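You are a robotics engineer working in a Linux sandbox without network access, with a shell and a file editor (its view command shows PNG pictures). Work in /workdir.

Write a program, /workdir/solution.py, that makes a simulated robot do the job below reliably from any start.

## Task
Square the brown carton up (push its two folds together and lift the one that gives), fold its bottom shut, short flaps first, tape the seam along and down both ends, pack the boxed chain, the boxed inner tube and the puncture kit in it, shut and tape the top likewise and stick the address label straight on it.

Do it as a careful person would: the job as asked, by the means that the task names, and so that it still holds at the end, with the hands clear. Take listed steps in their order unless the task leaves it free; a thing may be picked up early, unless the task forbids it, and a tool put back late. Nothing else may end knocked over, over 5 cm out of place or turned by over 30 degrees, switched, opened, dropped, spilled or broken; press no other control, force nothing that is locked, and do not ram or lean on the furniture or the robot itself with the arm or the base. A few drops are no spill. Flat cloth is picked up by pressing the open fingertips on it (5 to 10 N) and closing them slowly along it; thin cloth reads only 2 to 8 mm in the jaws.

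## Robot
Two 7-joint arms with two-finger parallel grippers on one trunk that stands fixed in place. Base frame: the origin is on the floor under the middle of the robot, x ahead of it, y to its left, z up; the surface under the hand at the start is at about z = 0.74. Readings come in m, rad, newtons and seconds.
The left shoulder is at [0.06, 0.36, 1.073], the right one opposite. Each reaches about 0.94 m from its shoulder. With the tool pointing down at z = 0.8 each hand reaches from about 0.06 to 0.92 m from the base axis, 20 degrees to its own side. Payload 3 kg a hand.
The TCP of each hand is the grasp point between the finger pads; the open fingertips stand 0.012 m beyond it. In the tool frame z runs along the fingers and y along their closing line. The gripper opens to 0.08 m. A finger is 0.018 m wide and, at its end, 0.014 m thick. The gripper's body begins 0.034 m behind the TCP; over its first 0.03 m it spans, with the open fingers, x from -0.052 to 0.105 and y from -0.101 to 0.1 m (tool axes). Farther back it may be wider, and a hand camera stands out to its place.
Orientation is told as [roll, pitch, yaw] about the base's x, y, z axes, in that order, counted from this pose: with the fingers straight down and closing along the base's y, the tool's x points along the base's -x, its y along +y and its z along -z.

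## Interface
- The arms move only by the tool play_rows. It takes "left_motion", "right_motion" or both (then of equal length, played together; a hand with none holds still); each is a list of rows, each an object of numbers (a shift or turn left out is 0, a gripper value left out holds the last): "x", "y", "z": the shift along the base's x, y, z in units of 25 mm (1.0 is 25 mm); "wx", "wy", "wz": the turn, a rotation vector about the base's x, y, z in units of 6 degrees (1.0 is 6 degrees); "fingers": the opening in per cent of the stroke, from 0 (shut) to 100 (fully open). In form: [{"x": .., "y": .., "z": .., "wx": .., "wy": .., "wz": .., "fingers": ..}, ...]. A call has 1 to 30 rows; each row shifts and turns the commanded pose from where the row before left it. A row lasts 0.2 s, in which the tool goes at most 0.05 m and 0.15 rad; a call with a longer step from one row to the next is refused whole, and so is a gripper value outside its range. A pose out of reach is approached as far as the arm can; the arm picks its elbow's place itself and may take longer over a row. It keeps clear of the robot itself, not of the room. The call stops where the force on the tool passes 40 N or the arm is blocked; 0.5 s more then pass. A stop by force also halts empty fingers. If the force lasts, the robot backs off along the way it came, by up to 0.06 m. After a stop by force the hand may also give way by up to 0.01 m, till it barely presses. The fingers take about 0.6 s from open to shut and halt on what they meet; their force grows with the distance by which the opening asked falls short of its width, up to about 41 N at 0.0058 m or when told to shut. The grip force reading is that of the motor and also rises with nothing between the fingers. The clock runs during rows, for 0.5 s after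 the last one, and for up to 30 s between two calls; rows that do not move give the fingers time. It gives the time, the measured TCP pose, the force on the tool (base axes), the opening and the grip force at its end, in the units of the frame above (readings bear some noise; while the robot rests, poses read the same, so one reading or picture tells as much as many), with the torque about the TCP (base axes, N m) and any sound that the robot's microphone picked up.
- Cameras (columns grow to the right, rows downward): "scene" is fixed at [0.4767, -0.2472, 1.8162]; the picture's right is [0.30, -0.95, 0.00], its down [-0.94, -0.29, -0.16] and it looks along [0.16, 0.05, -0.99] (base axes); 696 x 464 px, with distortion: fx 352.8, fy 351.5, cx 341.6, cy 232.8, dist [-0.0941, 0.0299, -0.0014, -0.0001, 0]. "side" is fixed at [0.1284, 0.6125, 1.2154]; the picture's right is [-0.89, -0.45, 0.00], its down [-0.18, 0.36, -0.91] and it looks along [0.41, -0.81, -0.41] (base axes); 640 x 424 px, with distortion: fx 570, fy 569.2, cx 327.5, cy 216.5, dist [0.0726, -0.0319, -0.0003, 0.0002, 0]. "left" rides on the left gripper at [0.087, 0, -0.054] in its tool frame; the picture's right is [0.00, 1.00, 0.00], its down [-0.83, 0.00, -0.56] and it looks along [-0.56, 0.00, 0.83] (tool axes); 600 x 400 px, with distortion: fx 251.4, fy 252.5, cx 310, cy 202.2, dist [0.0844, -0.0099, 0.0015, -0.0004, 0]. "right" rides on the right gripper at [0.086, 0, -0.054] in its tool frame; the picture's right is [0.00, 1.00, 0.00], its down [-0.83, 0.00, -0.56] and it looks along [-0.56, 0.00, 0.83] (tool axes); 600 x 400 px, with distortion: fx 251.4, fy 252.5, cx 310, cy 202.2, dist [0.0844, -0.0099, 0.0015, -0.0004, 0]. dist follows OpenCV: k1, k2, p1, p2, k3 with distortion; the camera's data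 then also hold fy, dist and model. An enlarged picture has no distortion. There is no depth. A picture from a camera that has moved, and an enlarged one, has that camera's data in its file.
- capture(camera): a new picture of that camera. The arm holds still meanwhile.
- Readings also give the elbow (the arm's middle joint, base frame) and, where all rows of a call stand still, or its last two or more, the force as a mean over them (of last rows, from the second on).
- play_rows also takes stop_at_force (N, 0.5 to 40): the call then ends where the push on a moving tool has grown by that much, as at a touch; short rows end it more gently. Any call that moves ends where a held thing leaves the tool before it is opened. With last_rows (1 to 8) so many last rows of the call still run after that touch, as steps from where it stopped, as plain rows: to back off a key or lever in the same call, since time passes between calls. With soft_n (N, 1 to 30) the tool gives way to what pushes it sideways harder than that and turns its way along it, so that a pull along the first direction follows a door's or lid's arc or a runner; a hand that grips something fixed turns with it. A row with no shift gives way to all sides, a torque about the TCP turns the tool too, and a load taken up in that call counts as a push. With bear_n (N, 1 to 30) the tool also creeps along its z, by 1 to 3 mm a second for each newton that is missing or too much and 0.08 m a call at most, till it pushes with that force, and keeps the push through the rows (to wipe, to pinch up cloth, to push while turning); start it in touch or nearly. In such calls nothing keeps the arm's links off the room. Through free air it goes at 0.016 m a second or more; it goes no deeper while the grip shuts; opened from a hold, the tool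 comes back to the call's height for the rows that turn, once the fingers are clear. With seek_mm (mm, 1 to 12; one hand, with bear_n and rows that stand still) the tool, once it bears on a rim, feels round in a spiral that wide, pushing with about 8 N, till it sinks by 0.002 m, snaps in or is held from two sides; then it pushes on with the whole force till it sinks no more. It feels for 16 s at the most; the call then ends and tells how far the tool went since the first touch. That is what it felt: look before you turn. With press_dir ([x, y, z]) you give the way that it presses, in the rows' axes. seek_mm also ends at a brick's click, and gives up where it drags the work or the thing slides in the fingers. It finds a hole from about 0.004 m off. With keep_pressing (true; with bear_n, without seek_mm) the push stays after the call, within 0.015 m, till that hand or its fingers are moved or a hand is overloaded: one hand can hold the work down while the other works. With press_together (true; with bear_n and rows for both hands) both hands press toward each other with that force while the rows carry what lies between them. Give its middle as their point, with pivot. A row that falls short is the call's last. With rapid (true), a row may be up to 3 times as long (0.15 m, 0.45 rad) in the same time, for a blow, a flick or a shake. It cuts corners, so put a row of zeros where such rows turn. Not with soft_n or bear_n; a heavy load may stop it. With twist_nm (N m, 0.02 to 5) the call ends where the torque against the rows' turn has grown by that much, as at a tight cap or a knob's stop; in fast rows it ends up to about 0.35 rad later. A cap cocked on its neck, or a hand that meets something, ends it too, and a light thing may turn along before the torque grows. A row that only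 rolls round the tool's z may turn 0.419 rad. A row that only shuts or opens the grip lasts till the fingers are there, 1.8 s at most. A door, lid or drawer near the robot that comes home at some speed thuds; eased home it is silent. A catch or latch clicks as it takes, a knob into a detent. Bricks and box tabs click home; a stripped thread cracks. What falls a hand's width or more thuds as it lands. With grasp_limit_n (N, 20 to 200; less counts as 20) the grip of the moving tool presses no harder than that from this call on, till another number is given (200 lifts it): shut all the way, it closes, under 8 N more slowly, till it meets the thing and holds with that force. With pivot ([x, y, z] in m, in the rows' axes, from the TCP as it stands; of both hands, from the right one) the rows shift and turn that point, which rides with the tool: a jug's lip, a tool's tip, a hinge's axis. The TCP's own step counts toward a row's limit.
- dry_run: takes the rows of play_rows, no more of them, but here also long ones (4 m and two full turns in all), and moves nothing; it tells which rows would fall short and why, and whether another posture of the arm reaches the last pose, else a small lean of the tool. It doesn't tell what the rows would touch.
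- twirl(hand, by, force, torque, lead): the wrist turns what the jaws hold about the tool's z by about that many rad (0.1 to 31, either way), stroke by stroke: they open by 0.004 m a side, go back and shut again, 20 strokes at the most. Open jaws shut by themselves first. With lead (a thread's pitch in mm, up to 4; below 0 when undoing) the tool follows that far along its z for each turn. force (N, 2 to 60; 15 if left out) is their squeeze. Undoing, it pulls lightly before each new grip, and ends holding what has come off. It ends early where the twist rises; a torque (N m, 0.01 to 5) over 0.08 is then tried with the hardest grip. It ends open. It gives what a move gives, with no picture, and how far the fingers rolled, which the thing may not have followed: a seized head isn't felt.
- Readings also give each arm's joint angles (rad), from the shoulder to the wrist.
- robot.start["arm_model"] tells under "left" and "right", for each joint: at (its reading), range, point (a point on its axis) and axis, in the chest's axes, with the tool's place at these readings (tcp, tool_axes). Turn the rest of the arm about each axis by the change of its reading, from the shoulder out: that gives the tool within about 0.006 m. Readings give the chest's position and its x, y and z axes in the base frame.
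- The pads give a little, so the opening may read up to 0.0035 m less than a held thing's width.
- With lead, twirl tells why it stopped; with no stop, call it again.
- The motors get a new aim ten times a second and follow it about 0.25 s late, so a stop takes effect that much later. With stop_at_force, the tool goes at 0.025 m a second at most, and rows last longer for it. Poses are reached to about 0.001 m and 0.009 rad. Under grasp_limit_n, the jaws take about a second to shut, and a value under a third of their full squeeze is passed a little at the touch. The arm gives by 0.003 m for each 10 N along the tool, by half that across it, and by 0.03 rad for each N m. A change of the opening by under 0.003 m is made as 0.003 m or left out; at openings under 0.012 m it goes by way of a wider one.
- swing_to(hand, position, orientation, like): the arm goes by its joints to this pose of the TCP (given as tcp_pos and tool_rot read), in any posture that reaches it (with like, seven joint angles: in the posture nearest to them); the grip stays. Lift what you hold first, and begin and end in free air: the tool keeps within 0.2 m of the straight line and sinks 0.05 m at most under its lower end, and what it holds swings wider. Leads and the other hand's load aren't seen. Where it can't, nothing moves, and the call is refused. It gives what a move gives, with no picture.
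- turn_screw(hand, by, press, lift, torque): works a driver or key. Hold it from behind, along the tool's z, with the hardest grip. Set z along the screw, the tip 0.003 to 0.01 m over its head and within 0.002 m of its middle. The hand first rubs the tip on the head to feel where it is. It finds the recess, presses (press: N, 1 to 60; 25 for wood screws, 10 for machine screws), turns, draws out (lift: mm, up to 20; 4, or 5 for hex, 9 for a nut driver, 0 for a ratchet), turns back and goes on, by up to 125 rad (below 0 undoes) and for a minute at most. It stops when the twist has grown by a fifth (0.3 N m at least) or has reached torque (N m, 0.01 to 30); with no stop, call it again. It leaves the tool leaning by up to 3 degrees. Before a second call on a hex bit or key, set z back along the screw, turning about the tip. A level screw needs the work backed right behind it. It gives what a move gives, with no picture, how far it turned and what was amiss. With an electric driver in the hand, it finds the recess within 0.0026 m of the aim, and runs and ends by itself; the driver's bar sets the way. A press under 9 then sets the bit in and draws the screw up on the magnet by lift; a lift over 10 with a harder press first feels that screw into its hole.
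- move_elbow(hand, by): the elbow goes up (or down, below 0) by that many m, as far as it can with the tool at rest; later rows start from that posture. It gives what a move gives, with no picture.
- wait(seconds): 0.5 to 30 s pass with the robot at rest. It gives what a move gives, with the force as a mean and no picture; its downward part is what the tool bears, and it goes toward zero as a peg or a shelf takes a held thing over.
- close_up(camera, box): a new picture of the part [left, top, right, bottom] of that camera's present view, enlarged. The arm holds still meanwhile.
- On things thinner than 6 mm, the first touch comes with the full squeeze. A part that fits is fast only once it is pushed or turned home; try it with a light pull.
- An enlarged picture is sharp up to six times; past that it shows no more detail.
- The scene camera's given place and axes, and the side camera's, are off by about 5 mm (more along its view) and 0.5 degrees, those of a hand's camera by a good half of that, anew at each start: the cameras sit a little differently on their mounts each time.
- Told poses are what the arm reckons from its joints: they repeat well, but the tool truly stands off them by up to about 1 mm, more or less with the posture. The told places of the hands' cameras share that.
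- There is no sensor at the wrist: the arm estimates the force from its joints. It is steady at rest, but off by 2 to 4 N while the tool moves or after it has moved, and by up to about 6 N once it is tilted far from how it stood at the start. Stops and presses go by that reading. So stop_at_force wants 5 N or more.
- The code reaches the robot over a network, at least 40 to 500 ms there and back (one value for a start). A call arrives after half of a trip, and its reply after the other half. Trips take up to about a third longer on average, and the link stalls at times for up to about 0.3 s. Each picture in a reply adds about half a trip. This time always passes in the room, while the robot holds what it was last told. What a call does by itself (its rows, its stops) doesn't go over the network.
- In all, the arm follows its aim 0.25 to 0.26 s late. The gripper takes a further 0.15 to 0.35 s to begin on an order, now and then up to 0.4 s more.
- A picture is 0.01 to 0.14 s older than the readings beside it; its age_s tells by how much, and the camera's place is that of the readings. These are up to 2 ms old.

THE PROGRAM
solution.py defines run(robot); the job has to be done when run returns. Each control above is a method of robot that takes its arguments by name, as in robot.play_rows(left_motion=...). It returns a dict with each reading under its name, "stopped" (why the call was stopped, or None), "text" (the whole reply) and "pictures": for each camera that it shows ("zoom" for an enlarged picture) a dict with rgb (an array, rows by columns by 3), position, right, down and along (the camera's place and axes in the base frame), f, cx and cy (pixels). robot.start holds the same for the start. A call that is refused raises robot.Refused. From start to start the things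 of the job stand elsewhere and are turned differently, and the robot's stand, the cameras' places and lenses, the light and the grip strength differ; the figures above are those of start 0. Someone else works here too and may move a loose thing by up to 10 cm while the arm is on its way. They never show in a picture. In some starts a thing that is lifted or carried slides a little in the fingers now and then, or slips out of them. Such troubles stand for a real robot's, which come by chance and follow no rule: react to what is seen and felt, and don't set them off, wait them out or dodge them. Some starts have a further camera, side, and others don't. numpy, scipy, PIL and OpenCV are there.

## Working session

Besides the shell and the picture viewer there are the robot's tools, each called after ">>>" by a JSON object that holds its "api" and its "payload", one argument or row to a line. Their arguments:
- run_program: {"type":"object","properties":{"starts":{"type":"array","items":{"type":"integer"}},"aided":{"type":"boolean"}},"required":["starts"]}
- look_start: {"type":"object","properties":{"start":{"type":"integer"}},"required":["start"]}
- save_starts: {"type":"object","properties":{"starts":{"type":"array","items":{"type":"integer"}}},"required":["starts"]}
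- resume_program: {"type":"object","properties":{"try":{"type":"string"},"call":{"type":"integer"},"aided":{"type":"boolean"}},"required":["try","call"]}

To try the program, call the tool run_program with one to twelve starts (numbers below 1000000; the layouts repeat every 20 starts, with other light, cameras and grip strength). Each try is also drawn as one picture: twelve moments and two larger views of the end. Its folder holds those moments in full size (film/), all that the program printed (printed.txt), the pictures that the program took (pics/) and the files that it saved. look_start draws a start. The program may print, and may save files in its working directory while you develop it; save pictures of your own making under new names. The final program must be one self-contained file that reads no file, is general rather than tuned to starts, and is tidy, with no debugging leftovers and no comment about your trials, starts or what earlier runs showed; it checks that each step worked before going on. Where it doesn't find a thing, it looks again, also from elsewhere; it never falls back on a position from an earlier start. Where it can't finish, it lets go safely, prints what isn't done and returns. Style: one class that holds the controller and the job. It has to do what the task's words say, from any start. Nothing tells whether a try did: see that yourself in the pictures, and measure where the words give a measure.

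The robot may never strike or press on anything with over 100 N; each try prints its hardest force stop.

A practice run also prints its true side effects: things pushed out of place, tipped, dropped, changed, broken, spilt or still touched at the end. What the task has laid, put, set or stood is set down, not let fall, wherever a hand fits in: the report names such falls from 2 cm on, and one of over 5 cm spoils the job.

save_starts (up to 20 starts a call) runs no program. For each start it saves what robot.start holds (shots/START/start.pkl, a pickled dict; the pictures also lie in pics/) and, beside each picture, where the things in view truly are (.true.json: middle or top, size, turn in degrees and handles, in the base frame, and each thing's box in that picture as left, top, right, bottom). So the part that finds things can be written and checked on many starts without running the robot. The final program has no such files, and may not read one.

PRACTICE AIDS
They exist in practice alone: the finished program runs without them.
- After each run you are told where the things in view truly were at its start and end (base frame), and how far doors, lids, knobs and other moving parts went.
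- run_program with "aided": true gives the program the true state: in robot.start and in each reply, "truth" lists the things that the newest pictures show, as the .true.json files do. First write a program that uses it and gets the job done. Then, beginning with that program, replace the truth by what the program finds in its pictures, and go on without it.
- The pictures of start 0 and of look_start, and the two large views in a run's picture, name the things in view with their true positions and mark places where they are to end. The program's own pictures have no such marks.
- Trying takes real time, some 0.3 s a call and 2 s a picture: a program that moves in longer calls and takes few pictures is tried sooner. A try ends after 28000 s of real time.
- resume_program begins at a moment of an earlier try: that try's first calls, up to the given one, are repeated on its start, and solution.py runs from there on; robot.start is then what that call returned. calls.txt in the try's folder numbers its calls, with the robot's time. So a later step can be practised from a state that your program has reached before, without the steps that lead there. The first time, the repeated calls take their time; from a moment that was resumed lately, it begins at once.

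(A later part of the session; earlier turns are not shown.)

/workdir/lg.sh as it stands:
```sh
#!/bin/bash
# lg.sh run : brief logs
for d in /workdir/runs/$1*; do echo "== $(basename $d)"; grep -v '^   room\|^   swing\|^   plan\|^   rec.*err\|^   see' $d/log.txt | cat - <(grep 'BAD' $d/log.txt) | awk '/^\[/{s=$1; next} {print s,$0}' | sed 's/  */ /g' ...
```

```bash
cd /workdir; ./lg.sh 058 190 | grep -v "lag \|sag "
```

```text
== 058_start0
[2] former lying (0.501,-0.294,-2.1) q0.12
[5] text call 87 travel: left hand out of rea ch, approached as far as the arm can: row 11 (row 11: the arm would meet the other arm; short by 0.009 m and 0.07 rad)
[5] text call 88 travel: left hand out of rea ch, approached as far as the arm can: row 1 (row 1: the arm would meet the other arm; short by 0.008 m and 0.07 rad)
[5] SLIDE 102 tape gun [-31.3 17.6 -1.4 22. ] -> [-30. 23.9 -2.4 25.9] yaw 137.0 tilt 90
[5] SLIDE 103 tape gun [-30. 23.9 -2.4 25.9] -> [-35.9 17.1 -1.4 22. ] yaw 118.0 tilt 90
[5] stop call 109 tape: stopped in row 4 (right hand): the force on the tool passed its limit at 49 N (the readings are from after the stop); the commande
[5] FAIL Failure('stopped in row 4 (right hand): the force on the tool passed its limit at 49 N (the readings are from after the stop); the commanded pose is now the measured one') ['f:1645'
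[5] text call 110 travel: heard: snap 
[5] former inverted (0.533,-0.334,-2.5) q0.25
[5] text call 125 travel: left hand out of rea ch, approached as far as the arm can: row 9 (row 9: the arm would meet the other arm; short by 0.02 m and 0.14 rad)
[5] text call 126 travel: left hand out of rea ch, approached as far as the arm can: row 1 (row 1: the arm would meet the other arm; short by 0.019 m and 0.14 rad)
[5] FAIL Failure('a pose is out of reach') ['f:1645', 'tape:1340', 'travel:617', 'move:560']
[5] text call 134 travel: left hand out of rea ch, approached as far as the arm can: row 9 (row 9: the arm would meet the other arm; short by 0.016 m and 0.122 rad)
[5] text call 135 travel: left hand out of rea ch, approached as far as the arm can: row 1 (row 1: the arm would meet the other arm; short by 0.017 m and 0.122 rad)
[5] FAIL Failure('a pose is out of reach') ['f:1645', 'tape:1340', 'travel:617', 'move:560']
[5] END call 138 t368 real 526
[5] see[76] inverted r0.018 (0.533,-0.331,-2.0) [90 90 0 0 0] q0.28 dguess [ 3 -1 -3] | err [ 0.2 0.8 -3. ] true [91. 91. -0. 0. -3.] BAD 2s
[5] see[86] inverted r0.018 (0.533,-0.331,-2.0) [92 92 36 52 0] q0.33 dguess [ 0 -1 0] | err [-0.8 1.2 -0. ] true [91. 91. 52. 51. -1.] BAD 5s
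== 058_start1
[2] former lying (0.616,-0.172,1.4) q0.13
[5] SLIDE 112 tape gun [-30.3 17.1 -2.2 21.8] -> [-31. 20.8 -2.5 24.3] yaw -129.0 tilt 88
[5] SLIDE 113 tape gun [-31. 20.8 -2.5 24.3] -> [-34.5 17.2 -1.9 21.8] yaw -90.0 tilt 89
[5] SLIDE 119 tape gun [-34.5 17.2 -1.9 21.8] -> [-28.4 21.6 -2.7 24.6] yaw -9.0 tilt 90
[5] stop call 122 tape: stopped in row 2 (right hand): the force on the tool passed its limit at 43 N (the readings are from after the stop); the commande
[5] SLIDE 122 tape gun [-28.4 21.6 -2.7 24.6] -> [-35.1 15.3 -1.4 22.7] yaw -6.0 tilt 91
[5] FAIL Failure('stopped in row 2 (right hand): the force on the tool passed its limit at 43 N (the readings are from after the stop); the commanded pose is now the measured one') ['f:1645'
[5] text call 123 travel: heard: snap 
[5] former inverted (0.670,-0.047,3.4) q0.15
[5] stop call 160 travel: stopped in row 5 (right hand): the held thing left the tool; the commanded pose is now the measured one
[5] SLIDE 160 tape gun [-30.4 16.7 -1.9 21.8] -> [-15.3 7.5 135.9 2.9] yaw -128.0 tilt 0
[5] FAIL Failure('stopped in row 5 (right hand): the held thing left the tool; the commanded pose is now the measured one') ['f:1645', 'tape:1343', 'travel:613', 'move:560']
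[5] SLIDE 187 tape gun [-30.6 17. -2.3 21.8] -> [-28. 21.9 0. 25. ] yaw -148.0 tilt 88
[5] SLIDE 188 tape gun [-28. 21.9 0. 25. ] -> [-32.5 16.6 1. 21.8] yaw -96.0 tilt 89
[5] SLIDE 194 tape gun [-32.5 16.6 1. 21.8] -> [-27.3 22.3 -0.8 24.6] yaw -5.0 tilt 90
[5] SLIDE 197 tape gun [-27.3 22.3 -0.8 24.6] -> [-26.8 26.1 1.6 28.2] yaw -1.0 tilt 92
[5] text call 199 tape: heard: snap, rip 
[5] SLIDE 199 tape gun [-26.8 26.1 1.6 28.2] -> [-34.9 16.2 1.2 22.1] yaw 2.0 tilt 92
[5] text call 201 travel: heard: snap 
[5] former inverted (0.683,-0.064,-1.3) q0.29
[5] text call 212 travel: right hand out of re ach, approached as far as the arm can: row 3 (row 3: the arm is stretched; short by 0.01 m and 0.017 rad)
[5] text call 213 travel: right hand out of re ach, approached as far as the arm can: row 1 (row 1: the arm is stretched; short by 0.038 m and 0.07 rad)
[5] tape False seam 0.58 [0.31 0.06 0.02 0.46 0.46 0.5 ]
[5] FAIL Failure('the tape does not cover the seam and both ends') ['f:1645', 'tape:1368']
[5] text call 216 step: right hand out of re ach, approached as far as the arm can: row 1 (row 1: the arm is stretched; short by 0.005 m and 0.0 rad)
[5] END call 218 t604 real 783
[5] see[137] inverted r0.018 (0.670,-0.047,3.4) [90 90 90 90 0] q0.16 dguess [17 13 10] | err [-32.6 1.1 -2.6] true [90. 90. 90. 90. -2.] BAD 3s
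[5] see[147] inverted r0.018 (0.663,-0.061,-3.7) [90 90 90 90 0] q0.20 dguess [13 3 0] | err [-19.5 4.2 -0.7] true [90. 90. 90. 90. -2.] BAD 3s
== 058_start2
[2] former lying (0.518,-0.156,-4.7) q0.14
[5] SLIDE 96 tape gun [-29.7 17.7 -1.9 22.1] -> [-28. 24.5 -1.7 26.4] yaw 83.0 tilt 94
[5] SLIDE 97 tape gun [-28. 24.5 -1.7 26.4] -> [-31.9 17.5 -0.7 22.1] yaw 87.0 tilt 94
[5] SLIDE 103 tape gun [-31.9 17.5 -0.7 22.1] -> [-28.5 23.3 -0.5 25.7] yaw -1.0 tilt 91
[5] SLIDE 105 tape gun [-28.5 23.3 -0.5 25.7] -> [-28.1 27.3 0.1 28.7] yaw 3.0 tilt 96
[5] stop call 107 tape: stopped in row 3 (right hand): the force on the tool passed its limit at 46 N (the readings are from after the stop); the commande
[5] FAIL Failure('stopped in row 3 (right hand): the force on the tool passed its limit at 46 N (the readings are from after the stop); the commanded pose is now the measured one') ['f:1645'
[5] text call 108 travel: heard: snap 
[5] SLIDE 108 tape gun [-28.1 27.3 0.1 28.7] -> [-37.1 17.4 1.8 22.1] yaw -72.0 tilt 10
[5] SLIDE 111 tape gun [-37.1 17.4 1.8 22.1] -> [-36.8 16.7 -3.5 22.1] yaw -72.0 tilt 0
[5] former inverted (0.624,-0.062,-4.8) q0.27
[5] SLIDE 138 tape gun [-31.4 17.6 -2.4 22.1] -> [-28.7 25. -1.1 27.1] yaw 102.0 tilt 91
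[5] SLIDE 139 tape gun [-28.7 25. -1.1 27.1] -> [-37.3 17.5 -0.7 22.1] yaw 89.0 tilt 91
[5] SLIDE 145 tape gun [-37.3 17.5 -0.7 22.1] -> [-40.9 10.9 -2.1 25.1] yaw -5.0 tilt 91
[5] text call 147 tape: heard: snap 
[5] SLIDE 148 tape gun [-40.9 10.9 -2.1 25.1] -> [-40.5 16.9 -1.6 22.1] yaw -4.0 tilt 90
[5] SLIDE 150 tape gun [-40.5 16.9 -1.6 22.1] -> [-39.4 17.2 10.4 22.1] yaw -71.0 tilt 17
[5] SLIDE 151 tape gun [-39.4 17.2 10.4 22.1] -> [-40. 17.5 5. 22.1] yaw -71.0 tilt 9
[5] SLIDE 152 tape gun [-40. 17.5 5. 22.1] -> [-41.3 17.1 1.2 22.1] yaw -71.0 tilt 4
[5] former inverted (0.625,-0.062,-4.1) q0.29
[5] text call 162 travel: right hand out of re ach, approached as far as the arm can: row 5 (row 5: the arm is stretched; short by 0.01 m and 0.017 rad)
[5] text call 163 travel: right hand out of re ach, approached as far as the arm can: row 1 (row 1: the arm is stretched; short by 0.009 m and 0.017 rad)
[5] tape True seam 0.71 [0.61 0.68 0.63 0.72 0.73 0.74]
[6] former inverted (0.609,-0.082,4.3) q0.14
[7] former on end (0.639,-0.059,2.4) q0.15
[12] text call 269 fold_short_flaps: left hand out of rea ch, approached as far as the arm can: row 17 (row 17: the arm would meet the other arm; short by 0.005 m and 0.0 rad)
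[12] FAIL Failure('the short flaps did not stay in') ['f:1645', 'fold_short_flaps:1229']
[14] SLIDE 326 tape gun [-31.8 16.9 -2.3 22.1] -> [-29.2 25. -2.8 26.4] yaw 86.0 tilt 91
[14] SLIDE 327 tape gun [-29.2 25. -2.8 26.4] -> [-36.2 17.8 -2.2 22.1] yaw 97.0 tilt 91
[14] SLIDE 333 tape gun [-36.2 17.8 -2.2 22.1] -> [-33. 20.3 -2.3 23.1] yaw 0.0 tilt 90
[14] ~moved boxed chain [0.603, -0.152, 0.801] y-90.0 -> [0.625, -0.147, 0.801] y-85.0 t0 call 334
[14] ~moved boxed inner tube [0.605, -0.151, 0.766] y-90.0 -> [0.627, -0.146, 0.766] y-85.0 t0 call 334
[14] ~moved puncture kit [0.534, -0.154, 0.759] y91.0 -> [0.556, -0.155, 0.759] y96.0 t0 call 334
[14] SLIDE 334 tape gun [-33. 20.3 -2.3 23.1] -> [-29.7 22.4 -3.7 24.8] yaw -2.0 tilt 89
[14] stop call 336 tape: stopped in row 3 (right hand): the force on the tool passed its limit at 42 N (the readings are from after the stop); the commande
[14] SLIDE 336 tape gun [-29.7 22.4 -3.7 24.8] -> [-35.5 15.4 -3.2 22.8] yaw -2.0 tilt 89
[14] FAIL Failure('stopped in row 3 (right hand): the force on the tool passed its limit at 42 N (the readings are from after the stop); the commanded pose is now the measured one') ['f:1645
[14] text call 337 travel: heard: snap 
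[14] former upright (0.608,-0.148,7.0) q0.25
[14] SLIDE 366 tape gun [-31.7 17.5 -2.2 22.1] -> [-29.1 22.1 -2.6 24.8] yaw 13.0 tilt 91
[14] text call 367 tape: heard: snap, rip 
[14] SLIDE 367 tape gun [-29.1 22.1 -2.6 24.8] -> [-28.8 29.3 0.3 30.4] yaw 49.0 tilt 97
[14] SLIDE 368 tape gun [-28.8 29.3 0.3 30.4] -> [-41.1 16.9 1.3 22.1] yaw 110.0 tilt 98
[14] text call 369 tape: heard: snap 
[14] SLIDE 382 tape gun [-41.1 16.9 1.3 22.1] -> [-40. 17.4 7.7 22.1] yaw -71.0 tilt 17
[14] SLIDE 383 tape gun [-40. 17.4 7.7 22.1] -> [-41. 16.8 3.2 22.1] yaw -71.0 tilt 10
[14] SLIDE 385 tape gun [-41. 16.8 3.2 22.1] -> [-42. 17.1 -3.9 22.1] yaw -71.0 tilt 0
[14] former upright (0.630,-0.146,7.3) q0.30
[14] tape False seam 0.62 [0.2 0. 0.11 0.62 0.64 0.61]
[14] FAIL Failure('the tape does not cover the seam and both ends') ['f:1645', 'tape:1368']
[14] SLIDE 422 tape gun [-31.3 17.6 -3.2 22.1] -> [-28.6 27. -2.1 28.1] yaw 99.0 tilt 95
[14] SLIDE 423 tape gun [-28.6 27. -2.1 28.1] -> [-39.2 17.4 -1.8 22.1] yaw 101.0 tilt 96
[14] text call 424 tape: heard: snap 
[14] SLIDE 429 tape gun [-39.2 17.4 -1.8 22.1] -> [-42.3 9.8 -1.7 25.7] yaw 13.0 tilt 92
[14] SLIDE 434 tape gun [-42.3 9.8 -1.7 25.7] -> [-41.8 17.1 -1.4 22.1] yaw 20.0 tilt 95
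[14] SLIDE 436 tape gun [-41.8 17.1 -1.4 22.1] -> [-41.7 16.5 6. 22.1] yaw -71.0 tilt 15
[14] SLIDE 438 tape gun [-41.7 16.5 6. 22.1] -> [-42.5 16.8 -1.8 22.1] yaw -71.0 tilt 4
[14] former upright (0.630,-0.147,7.4) q0.34
[14] tape False seam 0.63 [0.45 0.02 0.03 0.63 0.64 0.64]
[14] FAIL Failure('the tape does not cover the seam and both ends') ['f:1645', 'tape:1368']
[14] END call 456 t1258 real 1485
[14] see[351] upright r0.018 (0.608,-0.148,7.2) [90 90 90 90 0] q0.25 dguess [13 5 8] | err [-22.1 -3. 0.2] true [90. 90. 90. 90. -2.] BAD 2s
== 058_start3
[2] text call 66 tumble: left hand out of rea ch, approached as far as the arm can: row 1 (row 1: joint 6 at its end (1 is at the shoulder); short by 0.005 m and 0.0 rad)
[2] former lying (0.545,-0.199,11.1) q0.25
[2] FAIL Failure('the carton did not turn') ['f:1645', 'stand_up:1212', 'tumble:1174']
[2] former lying (0.520,-0.208,19.9) q0.12
[5] SLIDE 151 tape gun [-31.2 17.3 -1.5 21.9] -> [-34.8 15.3 -2.4 22.7] yaw -5.0 tilt 90
[5] text call 152 tape: heard: snap 
[5] former inverted (0.625,-0.064,-4.3) q0.26
[5] text call 170 travel: right hand out of re ach, approached as far as the arm can: row 5 (row 5: the arm is stretched; short by 0.008 m and 0.017 rad)
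[5] text call 171 travel: right hand out of re ach, approached as far as the arm can: row 1 (row 1: the arm is stretched; short by 0.007 m and 0.017 rad)
[5] tape True seam 0.66 [0.56 0.57 0.55 0.8 0.74 0.74]
[6] former inverted (0.648,-0.089,2.9) q0.15
[7] former on end (0.628,-0.058,-0.1) q0.15
[9] text call 213 travel: left hand out of rea ch, approached as far as the arm can: row 1 (row 1: the arm would meet the other arm; short by 0.014 m and 0.0 rad)
[13] ~moved boxed chain [0.614, -0.139, 0.801] y-86.0 -> [0.617, -0.158, 0.801] y-85.0 t0 call 290
[13] ~moved boxed inner tube [0.613, -0.137, 0.766] y-86.0 -> [0.616, -0.156, 0.766] y-85.0 t0 call 290
[13] ~moved puncture kit [0.543, -0.143, 0.759] y-85.0 -> [0.547, -0.163, 0.759] y-85.0 t0 call 290
[14] text call 325 tape: heard: snap 
[14] former upright (0.615,-0.153,4.3) q0.27
[14] tape True seam 0.61 [0.64 0.64 0.62 0.65 0.68 0.65]
[16] END call 370 t884 real 2205
[16] see[76] inverted r0.018 (0.542,-0.172,-77.2) [0 0 0 0 0] q0.10 dguess [-4 14 6] | err [ 0.2 30. 1.8] true [nan nan 0. 0. -2.] BAD 12s
[16] see[300] upright r0.018 (0.614,-0.153,4.6) [88 88 36 46 0] q0.35 dguess [ 4 -14 0] | err [0.4 0.1 0.6] true [87. 87. 37. 36. -1.] BAD 4s
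== 058_start4
[2] former lying (0.518,-0.218,-13.0) q0.13
[5] SLIDE 105 tape gun [-30.7 17.5 -2.2 22. ] -> [-30.1 21.1 -2.8 24.2] yaw -173.0 tilt 90
[5] SLIDE 106 tape gun [-30.1 21.1 -2.8 24.2] -> [-33.6 17.5 -2.7 22. ] yaw 148.0 tilt 90
[5] SLIDE 112 tape gun [-33.6 17.5 -2.7 22. ] -> [-31.6 24.8 -2.7 25.7] yaw 2.0 tilt 90
[5] SLIDE 114 tape gun [-31.6 24.8 -2.7 25.7] -> [-30. 28. -2.2 28.5] yaw 3.0 tilt 91
[5] SLIDE 117 tape gun [-30. 28. -2.2 28.5] -> [-43.2 15.6 -0.9 22.6] yaw 11.0 tilt 93
[5] text call 119 travel: heard: snap 
[5] former inverted (0.609,-0.066,1.4) q0.21
[5] tape False seam 0.71 [0.77 0.12 0. 0.74 0.74 0.7 ]
[5] FAIL Failure('the tape does not cover the seam and both ends') ['f:1645', 'tape:1368']
[5] text call 136 step: right hand out of re ach, approached as far as the arm can: row 2 (row 2: the arm is stretched; short by 0.01 m and 0.0 rad)
[5] END call 136 t391 real 534
[5] see[88] inverted r0.018 (0.610,-0.065,1.3) [92 92 36 52 -2] q0.34 dguess [-1 -1 0] | err [ 0.5 -0.2 0.3] true [90. 89. 52. 51. -2.] BAD 4s
== 058_start5
[2] former lying (0.444,-0.270,-15.9) q0.12
[5] SLIDE 105 tape gun [-32.6 17.4 -1.8 21.8] -> [-30. 22.5 -2.6 25.1] yaw -132.0 tilt 89
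[5] SLIDE 106 tape gun [-30. 22.5 -2.6 25.1] -> [-35. 17.4 -2.3 22. ] yaw -124.0 tilt 90
[5] SLIDE 112 tape gun [-35. 17.4 -2.3 22. ] -> [-37.1 13.8 -2.1 23.7] yaw -7.0 tilt 90
[5] text call 114 tape: heard: snap 
[5] SLIDE 115 tape gun [-37.1 13.8 -2.1 23.7] -> [-36.5 17.9 -1.5 21.8] yaw -8.0 tilt 89
[5] former inverted (0.656,-0.084,-5.1) q0.24
[5] text call 130 travel: right hand out of re ach, approached as far as the arm can: row 4 (row 4: the arm is stretched; short by 0.007 m and 0.017 rad)
[5] text call 131 travel: right hand out of re ach, approached as far as the arm can: row 1 (row 1: the arm is stretched; short by 0.039 m and 0.087 rad)
[5] tape True seam 0.65 [0.64 0.66 0.66 0.53 0.51 0.41]
[6] former inverted (0.497,-0.145,-2.1) q0.18
[7] former on end (0.504,-0.117,-1.4) q0.19
[14] SLIDE 286 tape gun [-31.7 17.3 -3. 21.8] -> [-28.5 23.4 -2.5 25.2] yaw 159.0 tilt 90
[14] SLIDE 287 tape gun [-28.5 23.4 -2.5 25.2] -> [-34.2 17.4 -2.9 22. ] yaw -167.0 tilt 90
[14] SLIDE 293 tape gun [-34.2 17.4 -2.9 22. ] -> [-37. 14.3 -2.7 23.8] yaw -27.0 tilt 90
[14] text call 295 tape: heard: snap 
[14] SLIDE 296 tape gun [-37. 14.3 -2.7 23.8] -> [-35.7 18. -2.5 21.8] yaw -27.0 tilt 90
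[14] former upright (0.622,-0.145,-27.4) q0.27
[14] tape True seam 0.61 [0.84 0.83 0.85 0.78 0.71 0.67]
[16] END call 338 t823 real 2100
[16] see[88] inverted r0.018 (0.653,-0.085,-5.6) [92 92 52 36 0] q0.30 dguess [-3 -1 0] | err [-1.3 -0.6 0.4] true [92. 91. 52. 51. -2.] BAD 5s
== 058_start6
[2] former lying (0.572,-0.240,-1.6) q0.12
[5] SLIDE 110 tape gun [-31.9 17.1 -1.1 22.1] -> [-29. 26. -0.5 27.2] yaw 86.0 tilt 93
[5] SLIDE 111 tape gun [-29. 26. -0.5 27.2] -> [-38.2 17.2 -0.7 22.1] yaw 87.0 tilt 93
[5] SLIDE 117 tape gun [-38.2 17.2 -0.7 22.1] -> [-34.5 23.1 -1.7 25.3] yaw 0.0 tilt 90
[5] SLIDE 118 tape gun [-34.5 23.1 -1.7 25.3] -> [-33.4 26.9 -1.6 27.8] yaw 0.0 tilt 91
[5] SLIDE 120 tape gun [-33.4 26.9 -1.6 27.8] -> [-30.4 29.3 -0.8 29.4] yaw 1.0 tilt 91
[5] text call 122 tape: heard: rip, snap 
[5] SLIDE 122 tape gun [-30.4 29.3 -0.8 29.4] -> [-47.6 13. -1.2 23.4] yaw 8.0 tilt 93
[5] SLIDE 124 tape gun [-47.6 13. -1.2 23.4] -> [-45.2 17.7 13.8 22.1] yaw -87.0 tilt 20
[5] SLIDE 125 tape gun [-45.2 17.7 13.8 22.1] -> [-47.6 17.1 5.4 22.1] yaw -87.0 tilt 8
[5] SLIDE 126 tape gun [-47.6 17.1 5.4 22.1] -> [-48. 18. 1.1 22.1] yaw -87.0 tilt 3
[5] former inverted (0.632,-0.120,-1.9) q0.28
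[5] text call 139 travel: right hand out of re ach, approached as far as the arm can: row 5 (row 5: the arm is stretched; short by 0.005 m and 0.0 rad)
[5] text call 140 travel: right hand out of re ach, approached as far as the arm can: row 1 (row 1: the arm is stretched; short by 0.004 m and 0.017 rad)
[5] tape False seam 0.63 [0.4 0.02 0.02 0.77 0.74 0.74]
[5] FAIL Failure('the tape does not cover the seam and both ends') ['f:1645', 'tape:1368']
[5] text call 143 step: right hand out of re ach, approached as far as the arm can: row 1 (row 1: the arm is stretched; short by 0.007 m and 0.0 rad)
[5] END call 143 t395 real 572
[5] see[94] inverted r0.018 (0.632,-0.121,-1.6) [92 92 36 52 0] q0.37 dguess [ 0 0 -1] | err [-0.2 0.3 -0.6] true [90. 90. 52. 52. -1.] BAD 4s
== 058_start8
[2] former lying (0.520,-0.085,-0.7) q0.12
[5] SLIDE 93 tape gun [-28.6 17.4 -1.9 22.1] -> [-27.6 22.6 -1.5 24.6] yaw 89.0 tilt 94
[5] SLIDE 94 tape gun [-27.6 22.6 -1.5 24.6] -> [-32.4 18.1 -1.7 22.1] yaw 82.0 tilt 94
[5] text call 102 tape: heard: snap 
[5] SLIDE 102 tape gun [-32.4 18.1 -1.7 22.1] -> [-33.3 13.7 -1.6 23.4] yaw -5.0 tilt 93
[5] SLIDE 105 tape gun [-33.3 13.7 -1.6 23.4] -> [-32.7 17.5 0.1 21.8] yaw -93.0 tilt 5
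[5] former inverted (0.585,-0.007,-9.2) q0.24
[5] tape True seam 0.60 [0.74 0.72 0.7 0.77 0.74 0.75]
[6] former inverted (0.581,-0.027,-9.1) q0.14
[7] former on end (0.583,-0.001,-10.9) q0.15
[14] stop call 259 travel: stopped in row 1 (right hand): the held thing left the tool; the commanded pose is now the measured one
[14] SLIDE 259 tape gun [-28.2 12.2 38.5 23.4] -> [-28. 12. 43.6 0. ] yaw -94.0 tilt 0
[14] FAIL Failure('stopped in row 1 (right hand): the held thing left the tool; the commanded pose is now the measured one') ['f:1645', 'tape:1343', 'travel:613', 'move:560']
[14] SLIDE 283 tape gun [-31.7 17.6 -1.9 21.8] -> [-29.9 24.6 -2.9 25.9] yaw 89.0 tilt 92
[14] SLIDE 284 tape gun [-29.9 24.6 -2.9 25.9] -> [-35.9 17.3 -2.6 22.1] yaw 74.0 tilt 92
[14] SLIDE 290 tape gun [-35.9 17.3 -2.6 22.1] -> [-36.3 13.4 -2.7 24. ] yaw -19.0 tilt 91
[14] text call 292 tape: heard: snap 
[14] SLIDE 293 tape gun [-36.3 13.4 -2.7 24. ] -> [-36.7 17.1 -2. 22.1] yaw -17.0 tilt 92
[14] former upright (0.634,-0.034,-21.3) q0.25
[14] tape True seam 0.66 [0.86 0.77 0.82 0.75 0.73 0.73]
[16] END call 339 t886 real 1115
[16] see[33] lying r0.018 (0.529,-0.096,-0.0) [ 0 0 0 0 -9] q0.27 dguess [-1 8 0] | err [-0. 5.6 -0. ] true [nan nan nan nan -6.] BAD 3s
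```

```bash
cd /workdir && for s in 0 1 2 3 4 5 6 8; do echo "$s: $(grep -h 'lag\|sag' runs/058_start$s/log.txt | sed 's/  */ /g' | cut -c1-40 | tr '\n' ';' | cut -c1-420)"; done; grep -E "^(10[3-9]|11[0-7]) " runs/058_start4/trace.txt | sed 's/q\[[^]]*\]//g; s/  */ /g' | cut -c1-260
```

```text
0:  sag [-0.5 1. ] true 90 grip 24.5; lag [ 4.5 -1.7 0.1] [4.1, -2.4, -3.2]; lag [-0.4 -0.5 4.3] [0.4, -2.2, 9.2];
1:  sag [1. 0.5] true 90 grip 27.4; lag [ 7.2 -1.4 0.4] [2.0, -1.1, -3.2]; lag [1.3 0. 3.8] [2.1, -0.5, 4.4]; sag [5.6 1. ] true 94 grip 27.2; lag [ 6.6 -2.3 0.4] [4.7, 0.7, -2.9]; lag [ 0.1 -0.9 0.2] [-2.2, 0.3, -2.3];
2:  sag [-0.5 0.6] true 90 grip 22.8; lag [ 4.2 -1. 0.4] [5.6, -2.4, -3.8]; lag [-0.9 -0.6 0.7] [2.3, -1.4, -0.6]; sag [0.2 0.6] true 90 grip 22.4; lag [ 6.2 -2.1 -0.6] [4.8, -1.3, -2.7]; lag [ 0.4 -1.2 4.1] [2.5, -1.6, 6.0]; sag [-0.3 0.9] true 90 grip 22.8; lag [ 4.7 -1.6 0.6] [5.9, -2.1, -2.1]; lag [ 0.2 -0.3 4. ] [2.9, -1.1, 5.9]; sag [-0.5 1.5] true 90 grip 23.6; lag [ 4.3 -2. -0.8] [7.3, 0.1, -3.2]; lag [-2.1 -0.3
3:  sag [-0.7 1. ] true 90 grip 30.9; lag [ 5.5 -2.8 -0.4] [3.6, 0.3, -3.7]; lag [ 1.1 -2.7 2.9] [0.6, 0.2, 4.2]; sag [0.2 1.7] true 90 grip 30.6; lag [ 5.4 -0.8 -0. ] [4.1, 1.9, -4.8]; lag [ 0.2 -1.3 1.6] [-1.5, -0.1, 0.4];
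4:  sag [-0.7 2. ] true 90 grip 27.4; lag [ 6.1 -2.2 -0.3] [3.6, 0.6, -3.1]; lag [-0.3 -1.3 3.1] [0.4, 0.7, 3.4];
5:  sag [0.3 0.5] true 90 grip 26.2; lag [ 6.5 -1.1 0.5] [3.4, -1.7, -3.4]; lag [0.9 0.1 3.9] [0.5, -0.7, 4.4]; sag [0.6 0.5] true 90 grip 25.7; lag [ 5.3 -0.4 -0.6] [1.8, -0.9, -3.7]; lag [0.5 0.7 2.9] [0.7, -0.8, 5.7];
6:  sag [-1.8 1.2] true 91 grip 20.8; lag [ 4.5 -0.9 -1.3] [3.1, -2.2, -1.1]; lag [0.4 0.1 5. ] [0.8, -4.0, 11.3];
8:  sag [-0.8 0.5] true 89 grip 26.3; lag [ 6.2 -2.6 0. ] [5.9, -0.2, -8.7]; lag [-0.5 -0.1 1.5] [0.5, 0.9, -4.9]; sag [-1.1 1. ] true 90 grip 25.8; lag [ 6.5 -1.5 0.1] [4.9, -0.6, -7.2]; lag [ 0.7 -0.3 4. ] [1.0, -0.1, 1.6];
103 t304 play_rows feel_far_wall tape r p[ 0.782 -0.06 1.028] F[-1.4, 1.4, -3.8] g0.022 bB89 bT1 bW93 fB90 fT1 lB90 rB90 rT-0 rW87 [('rton', [0.611, 0.012, 0.861], -179.0, 90), (' gun', [0.8, -0.061, 0.997], 86.0, 90)]
104 t305 play_rows feel_far_wall tape r p[ 0.764 -0.06 1.028] F[3.6, 0.6, -3.1] g0.022 bB89 bT1 bW93 fB90 lB90 lW87 rB90 rT-0 rW87 [('rton', [0.611, 0.012, 0.861], -179.0, 90), (' gun', [0.782, -0.062, 0.998], 12.0, 90)]
105 t309 play_rows tape f r p[ 0.77 -0.062 1.079] F[5.9, 0.4, -3.9] g0.0242 bB89 bT1 bW93 fB90 fT0 lB90 rB90 rT-0 rW87 [('rton', [0.61, 0.012, 0.861], -178.0, 90), (' gun', [0.787, -0.064, 1.046], -173.0, 90)]
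106 t312 play_rows tape f r p[ 0.746 -0.06 1.096] F[0.4, 0.7, 3.4] g0.022 bB90 bT1 bW93 fB90 fT1 lB90 rB90 rT-0 rW87 [('rton', [0.61, 0.012, 0.861], -178.0, 90), (' gun', [0.763, -0.062, 1.062], 148.0, 90)]
107 t316 play_rows tape f r p[ 0.642 -0.062 1.096] F[0.9, 0.9, 7.7] g0.022 bB90 bT1 bW93 fB90 fT0 lB90 rB90 rT-0 rW87 [('rton', [0.61, 0.012, 0.861], -178.0, 90), (' gun', [0.659, -0.064, 1.062], 87.0, 90)]
108 t318 play_rows tape f l p[ 0.553 -0.065 0.954] F[-2.0, 0.8, -0.9] g0.062 bB90 bT1 bW93 fB90 lB90 lW87 rB90 rT-0 rW87 [('rton', [0.61, 0.012, 0.861], -178.0, 90), (' gun', [0.659, -0.064, 1.062], 125.0, 90)]
109 t323 play_rows tape f l p[ 0.609 -0.004 0.945] F[-1.6, 2.1, -2.9] g0.08 bB90 bW93 fB90 fT1 lB90 lT0 lW87 rB90 rW87 [('rton', [0.61, 0.012, 0.861], -178.0, 90), (' gun', [0.659, -0.064, 1.062], 168.0, 90)]
110 t325 play_rows tape f l p[ 0.609 -0.004 0.923] F[-4.6, 1.6, 8.2] g0.08 bB90 bW93 fB90 fT0 lB90 lT0 lW87 rB90 rW87 [('rton', [0.61, 0.012, 0.861], -178.0, 90), (' gun', [0.658, -0.064, 1.062], 170.0, 90)]
111 t331 play_rows tape f r p[ 0.37 -0.069 1.035] F[0.9, 1.6, 3.5] g0.022 bB90 bW93 fB90 fT0 lB90 lT0 lW87 rB90 rW87 [('rton', [0.61, 0.012, 0.861], -179.0, 90), (' gun', [0.409, -0.071, 1.033], 1.0, 90)]
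112 t338 play_rows tape f r p[ 0.338 -0.069 0.957] F[-1.6, 1.3, 8.6] g0.0257 bB90 bW93 fB90 fT1 lB90 lT0 lW87 rB90 rW87 [('rton', [0.612, 0.013, 0.861], -178.0, 90), (' gun', [0.374, -0.071, 0.974], 2.0, 90)]
113 t341 play_rows tape f r p[ 0.389 -0.068 1.01 ] F[-2.4, 1.4, 10.4] g0.0279 bB90 bW93 fB90 fT1 lB90 lT0 lW87 rB90 rW87 [('rton', [0.612, 0.013, 0.861], -178.0, 90), (' gun', [0.429, -0.069, 1.015], 2.0, 90)]
114 t343 play_rows tape f r p[ 0.403 -0.068 1.02 ] F[-3.1, -0.4, 15.4] g0.0285 bB90 bW93 fB90 fT1 lB90 lT0 lW87 rB90 rW87 [('rton', [0.612, 0.013, 0.861], -178.0, 90), (' gun', [0.444, -0.069, 1.022], 3.0, 91)]
115 t344 play_rows tape f r p[ 0.418 -0.068 1.029] F[-3.9, 1.1, 20.3] g0.0295 bB90 bW93 fB90 fT2 lB90 lT0 lW87 rB90 rW87 [('rton', [0.612, 0.013, 0.861], -178.0, 90), (' gun', [0.46, -0.068, 1.028], 4.0, 92)]
116 t346 play_rows tape f r p[ 0.433 -0.068 1.036] F[-4.8, -0.6, 24.6] g0.0307 bB90 bW93 fB90 fT2 lB91 lT0 lW87 rB90 rW87 [('rton', [0.612, 0.013, 0.861], -178.0, 90), (' gun', [0.476, -0.067, 1.032], 6.0, 94)]
117 t349 play_rows tape f r p[ 0.384 -0.068 1.12 ] F[0.5, 0.9, -5.1] g0.0226 bB90 bW93 fB90 fT1 lB90 lT0 lW87 rB90 rW87 [('rton', [0.611, 0.013, 0.861], -178.0, 90), (' gun', [0.416, -0.068, 1.088], 11.0, 93)]
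```

```bash
cd /workdir && t(){ grep -E "^($2) " runs/058_start$1/trace.txt | sed 's/play_rows//; s/  */ /g; s/\[ /[/g' | cut -c1-${3:-330}; }; grep -B1 -A12 "^\[2\]" runs/058_start3/log.txt | cut -c1-150 | head -24; t 3 "6[3-9]|7[0-1]"; echo; grep -A8 "^\[12\]" runs/058_start2/log.txt | cut -c1-150|head -12;  t 2 "26[7-9]|27[01]" 300
```

```text
   see[63] lying r0.018 (0.546,-0.186,6.4) [ 0  0  0  0 -9] q0.25 dguess [0 0 0] | err [-0.1  1.5 -0.6] true [nan nan nan nan -8.] 4s
[2] stand it on its top call 63 t149 real 272
   text call 66 tumble: left hand out of rea ch, approached as far as the arm can: row 1 (row 1: joint 6 at its end (1 is at the shoulder); short by 0
   swing 73 left -> [ 0.1 -0.1  0.7  2.1  0.2  0.8 -0.5]
   see[76] inverted r0.018 (0.542,-0.172,-77.2) [0 0 0 0 0] q0.10 dguess [-4 14  6] | err [ 0.2 30.   1.8] true [nan nan  0.  0. -2.] BAD 12s
      former lying (0.545,-0.199,11.1) q0.25
   FAIL Failure('the carton did not turn') ['f:1645', 'stand_up:1212', 'tumble:1174']
   see[83] lying r0.018 (0.540,-0.199,11.7) [ 0  0  0  0 -6] q0.22 dguess [-6  0  1] | err [-2.   2.1  0.7] true [nan nan nan nan -2.] 4s
[2] stand it on its top call 83 t191 real 325 retry
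   swing 93 left -> [ 0.1 -0.   0.6  2.1  0.2  0.8 -0.5]
   see[96] inverted r0.018 (0.540,-0.204,-77.1) [0 0 0 0 0] q0.33 dguess [ 1 -5  1] | err [0.2 0.1 1.9] true [ 0. -0.  0.  0.  0.] 4s
      former lying (0.520,-0.208,19.9) q0.12
[3] fold the short bottom flaps call 96 t216 real 358
   see[105] inverted r0.018 (0.541,-0.204,-77.1) [88 90  0  0  0] q0.31 dguess [1 0 0] | err [ 0.4 -0.4  1.9] true [90. 91.  0.  0.  0.] 6s
[4] fold the long bottom flaps call 105 t247 real 391
   plan (0.541,-0.204,-77.1) -> (0.620,-0.064,-4.0) [0.83 0.83] 13s
   see[117] inverted r0.018 (0.622,-0.065,-4.6) [88 90  0  0  0] q0.30 dguess [ 2 -1 -1] | err [-0.5  0.2 -0.6] true [91. 90. -1.  0. -3.] 3s
   room 0.84 
   see[127] inverted r0.018 (0.623,-0.066,-4.9) [92 92 52 52  0] q0.33 dguess [ 1 -1  0] | err [ 0.6  0.6 -0.9] true [91. 90. 52. 51. -2.] 6s
[5] tape the bottom call 127 t309 real 469
   room 0.85 
63 t0 capture watch find_carton bB0 bT0 bW98 fB0 lB0 lT0 lW82 rB-0 rT0 rW82 [('rton', [0.545, -0.176, 0.742], -83.0, 0)]
64 t155 travel tumble l p[0.528 -0.041 0.977] F[-0.5, 2.4, 2.5] g0.0559 q[-0.25 0.45 0.89 2.42 -0.24 -0.39 -0.96] r p[0.562 -0.341 0.978] F[-1.6, 1.1, -0.6] g0.0559 q[-1.18 0.05 0.99 2.41 1.15 0.97 -2.92] bB0 bT0 bW98 fT0 lB0 lT0 lW82 rB-0 rT0 rW82 [('rton', [0.545, -0.176, 0.742], -83.0, 0)]
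65 t156 travel tumble l p[0.529 -0.041 0.876] F[-0.5, 1.4, 2.1] g0.0559 q[-0.08 0.73 0.74 2.36 -0.11 -0.58 -1.24] r p[0.562 -0.341 0.876] F[-2.3, 0.5, 0.0] g0.0559 q[-1.1 0.44 0.94 2.4 1.05 0.65 -3.05] bB0 bT0 bW98 fT0 lB0 lT0 lW82 rB-0 rT0 rW82 [('rton', [0.545, -0.176, 0.742], -83.0, 0)]
66 t157 tumble stand_up l p[0.529 -0.044 0.87 ] F[-0.3, 1.6, 2.4] g0.0559 q[-0.11 0.77 0.78 2.35 -0.03 -0.58 -1.33] r p[0.562 -0.338 0.865] F[-1.4, 0.7, 0.9] g0.0559 q[-1.08 0.47 0.93 2.4 1.06 0.62 -3.06] bB0 bT0 bW98 fT0 lB0 lT0 lW82 rB-0 rT0 rW82 [('rton', [0.545, -0.176, 0.742], -83.0, 0)]
67 t158 squeeze tumble l p[0.532 -0.063 0.858] F[-2.5, 10.7, 10.7] g0.0556 q[-0.04 0.81 0.76 2.29 -0.02 -0.56 -1.34] r p[0.56 -0.323 0.866] F[0.5, -7.0, -1.4] g0.0562 q[-1.07 0.46 0.96 2.41 1.11 0.58 -3.07] bB0 bT0 bW99 fT0 lB0 lT0 lW81 rB-0 rT0 rW81 [('rton', [0.545, -0.176, 0.742], -83.0, 0)]
68 t165 tumble stand_up l p[0.569 -0.061 0.873] F[-5.4, 2.2, 0.5] g0.0559 q[-0.34 1.19 1.01 1.63 0.31 1.02 -0.81] r p[0.597 -0.316 0.883] F[-2.1, -5.0, 0.8] g0.0559 q[-0.54 0.95 0.52 1.43 0.31 1.83 -1.27] bB0 bT0 bW88 fT3 lB0 lT1 lW92 rB-0 rT1 rW92 [('rton', [0.515, -0.203, 0.77], -81.0, 15)]
69 t166 tumble stand_up l p[0.57 -0.062 0.861] F[-3.6, 2.9, 0.9] g0.0559 q[-0.34 1.21 1. 1.62 0.31 1.02 -0.82] r p[0.598 -0.316 0.872] F[-1.9, -4.1, 2.1] g0.0559 q[-0.54 0.97 0.52 1.42 0.3 1.82 -1.28] bB0 bT0 bW89 fT5 lB0 lT2 lW91 rB-0 rT1 rW91 [('rton', [0.524, -0.201, 0.756], -81.0, 10)]
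70 t167 tumble stand_up l p[0.567 -0.037 0.862] F[-3.9, -2.2, -0.8] g0.0559 q[-0.39 1.18 1. 1.68 0.31 1.02 -0.84] r p[0.6 -0.341 0.871] F[-3.8, 1.3, 1.5] g0.0559 q[-0.55 0.99 0.5 1.38 0.28 1.86 -1.29] bB0 bT0 bW92 fT1 lB0 lT2 lW88 rB-0 rT1 rW88 [('rton', [0.541, -0.199, 0.742], -79.0, 0)]
71 t172 travel watch l p[0.481 -0.048 1.112] F[0.5, 0.2, 0.6] g0.0799 q[-0.61 -0.16 1.31 2.08 0.34 0.88 -0.61] r p[0.609 -0.323 1.112] F[-2.0, 0.5, 0.6] g0.0799 q[-0.7 0.07 0.71 1.89 0.21 1.32 -2.06] bB0 bT0 bW92 fT1 lB0 lT2 lW88 rB-0 rT1 rW88 [('rton', [0.541, -0.199, 0.742], -79.0, 0)]

[12] fold the short top flaps call 266 t733 real 898
   room 0.80 
   text call 269 fold_short_flaps: left hand out of rea ch, approached as far as the arm can: row 17 (row 17: the arm would meet the other arm; short 
   see[275] upright r0.018 (0.595,-0.152,-1.1) [ 58  58 -80 -80   0] q0.36 dguess [-4  0  0] | err [-0.7 -0.3 -0.1] true [ 57.  59. -78. -79.  -2.] 3s
   FAIL Failure('the short flaps did not stay in') ['f:1645', 'fold_short_flaps:1229']
   swing 281 right -> [-0.2  0.2  0.3  1.8  0.2  1.3 -2. ]
   see[284] upright r0.018 (0.595,-0.152,-1.1) [ 57  57 -79 -79   0] q0.36 dguess [0 0 0] | err [-0.7 -0.3 -0.1] true [ 57.  59. -78. -79.  -2.] 6s
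[12] fold the short top flaps call 284 t781 real 946 retry
   room 0.80 
   see[293] upright r0.018 (0.595,-0.152,-1.2) [ 78  76 -79 -79   0] q0.37 dguess [0 0 0] | err [-0.8 -0.3 -0.2] true [ 79.  79. -78. -79.  -2.] 4s
[13] fold the long top flaps call 293 t813 real 973
   room 0.80 
267 t739 travel fold_short_flaps l p[0.418 -0.148 0.947] F[0.6, -1.4, 0.0] g0.0799 q[0.2 0.51 0.84 1.9 -0.46 0.94 -0.34] r p[0.778 -0.156 0.946] F[-0.8, 0.1, -1.0] g0.0799 q[-0.11 0.84 0.57 1.25 -0.45 1.17 -1.06] bT-78 bW92 fT-79 lB90 lT-0 lW88 rB90 rT0 rW88 [('rton', [0.599, -0.075, 0.787], -1.0, 9
268 t740 travel fold_short_flaps l p[0.418 -0.147 0.941] F[0.5, -1.6, 0.0] g0.0799 q[0.2 0.52 0.83 1.9 -0.47 0.93 -0.34] r p[0.778 -0.156 0.941] F[-0.8, 1.3, -0.5] g0.0799 q[-0.11 0.84 0.57 1.26 -0.45 1.16 -1.06] bT-78 bW92 fT-79 lB90 lT-0 lW88 rB90 rT0 rW88 [('rton', [0.599, -0.075, 0.787], -1.0, 9
269 t744 fold_short_flaps f l p[0.473 -0.15 0.841] F[-3.9, 0.7, 8.1] g0.0792 q[0.29 0.77 0.68 1.76 -0.63 0.83 -0.33] r p[0.719 -0.154 0.838] F[0.9, -0.3, 5.6] g0.0795 q[-0.16 0.82 0.56 1.6 -0.53 0.87 -0.95] bB90 bT-78 bW92 fB90 lB90 lT92 lW88 rB90 rT99 rW88 [('rton', [0.597, -0.075, 0.787], -1.0, 90
270 t754 wait fold_short_flaps f bB90 bT-78 bW92 fB90 lB90 lT94 lW88 rB90 rT99 rW88 [('rton', [0.597, -0.075, 0.787], -1.0, 90)]
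271 t757 fold_short_flaps f l p[0.456 -0.147 0.859] F[0.1, 0.4, 0.3] g0.0799 q[0.27 0.71 0.71 1.82 -0.6 0.84 -0.32] r p[0.737 -0.155 0.879] F[-2.8, 0.9, -1.4] g0.0799 q[-0.24 0.85 0.7 1.51 -0.61 1. -0.93] bT-78 bW92 fB90 fT-79 lB90 lT60 lW88 rB90 rT59 rW88 [('rton', [0.594, -0.075, 0.787], -1.0, 90)
```

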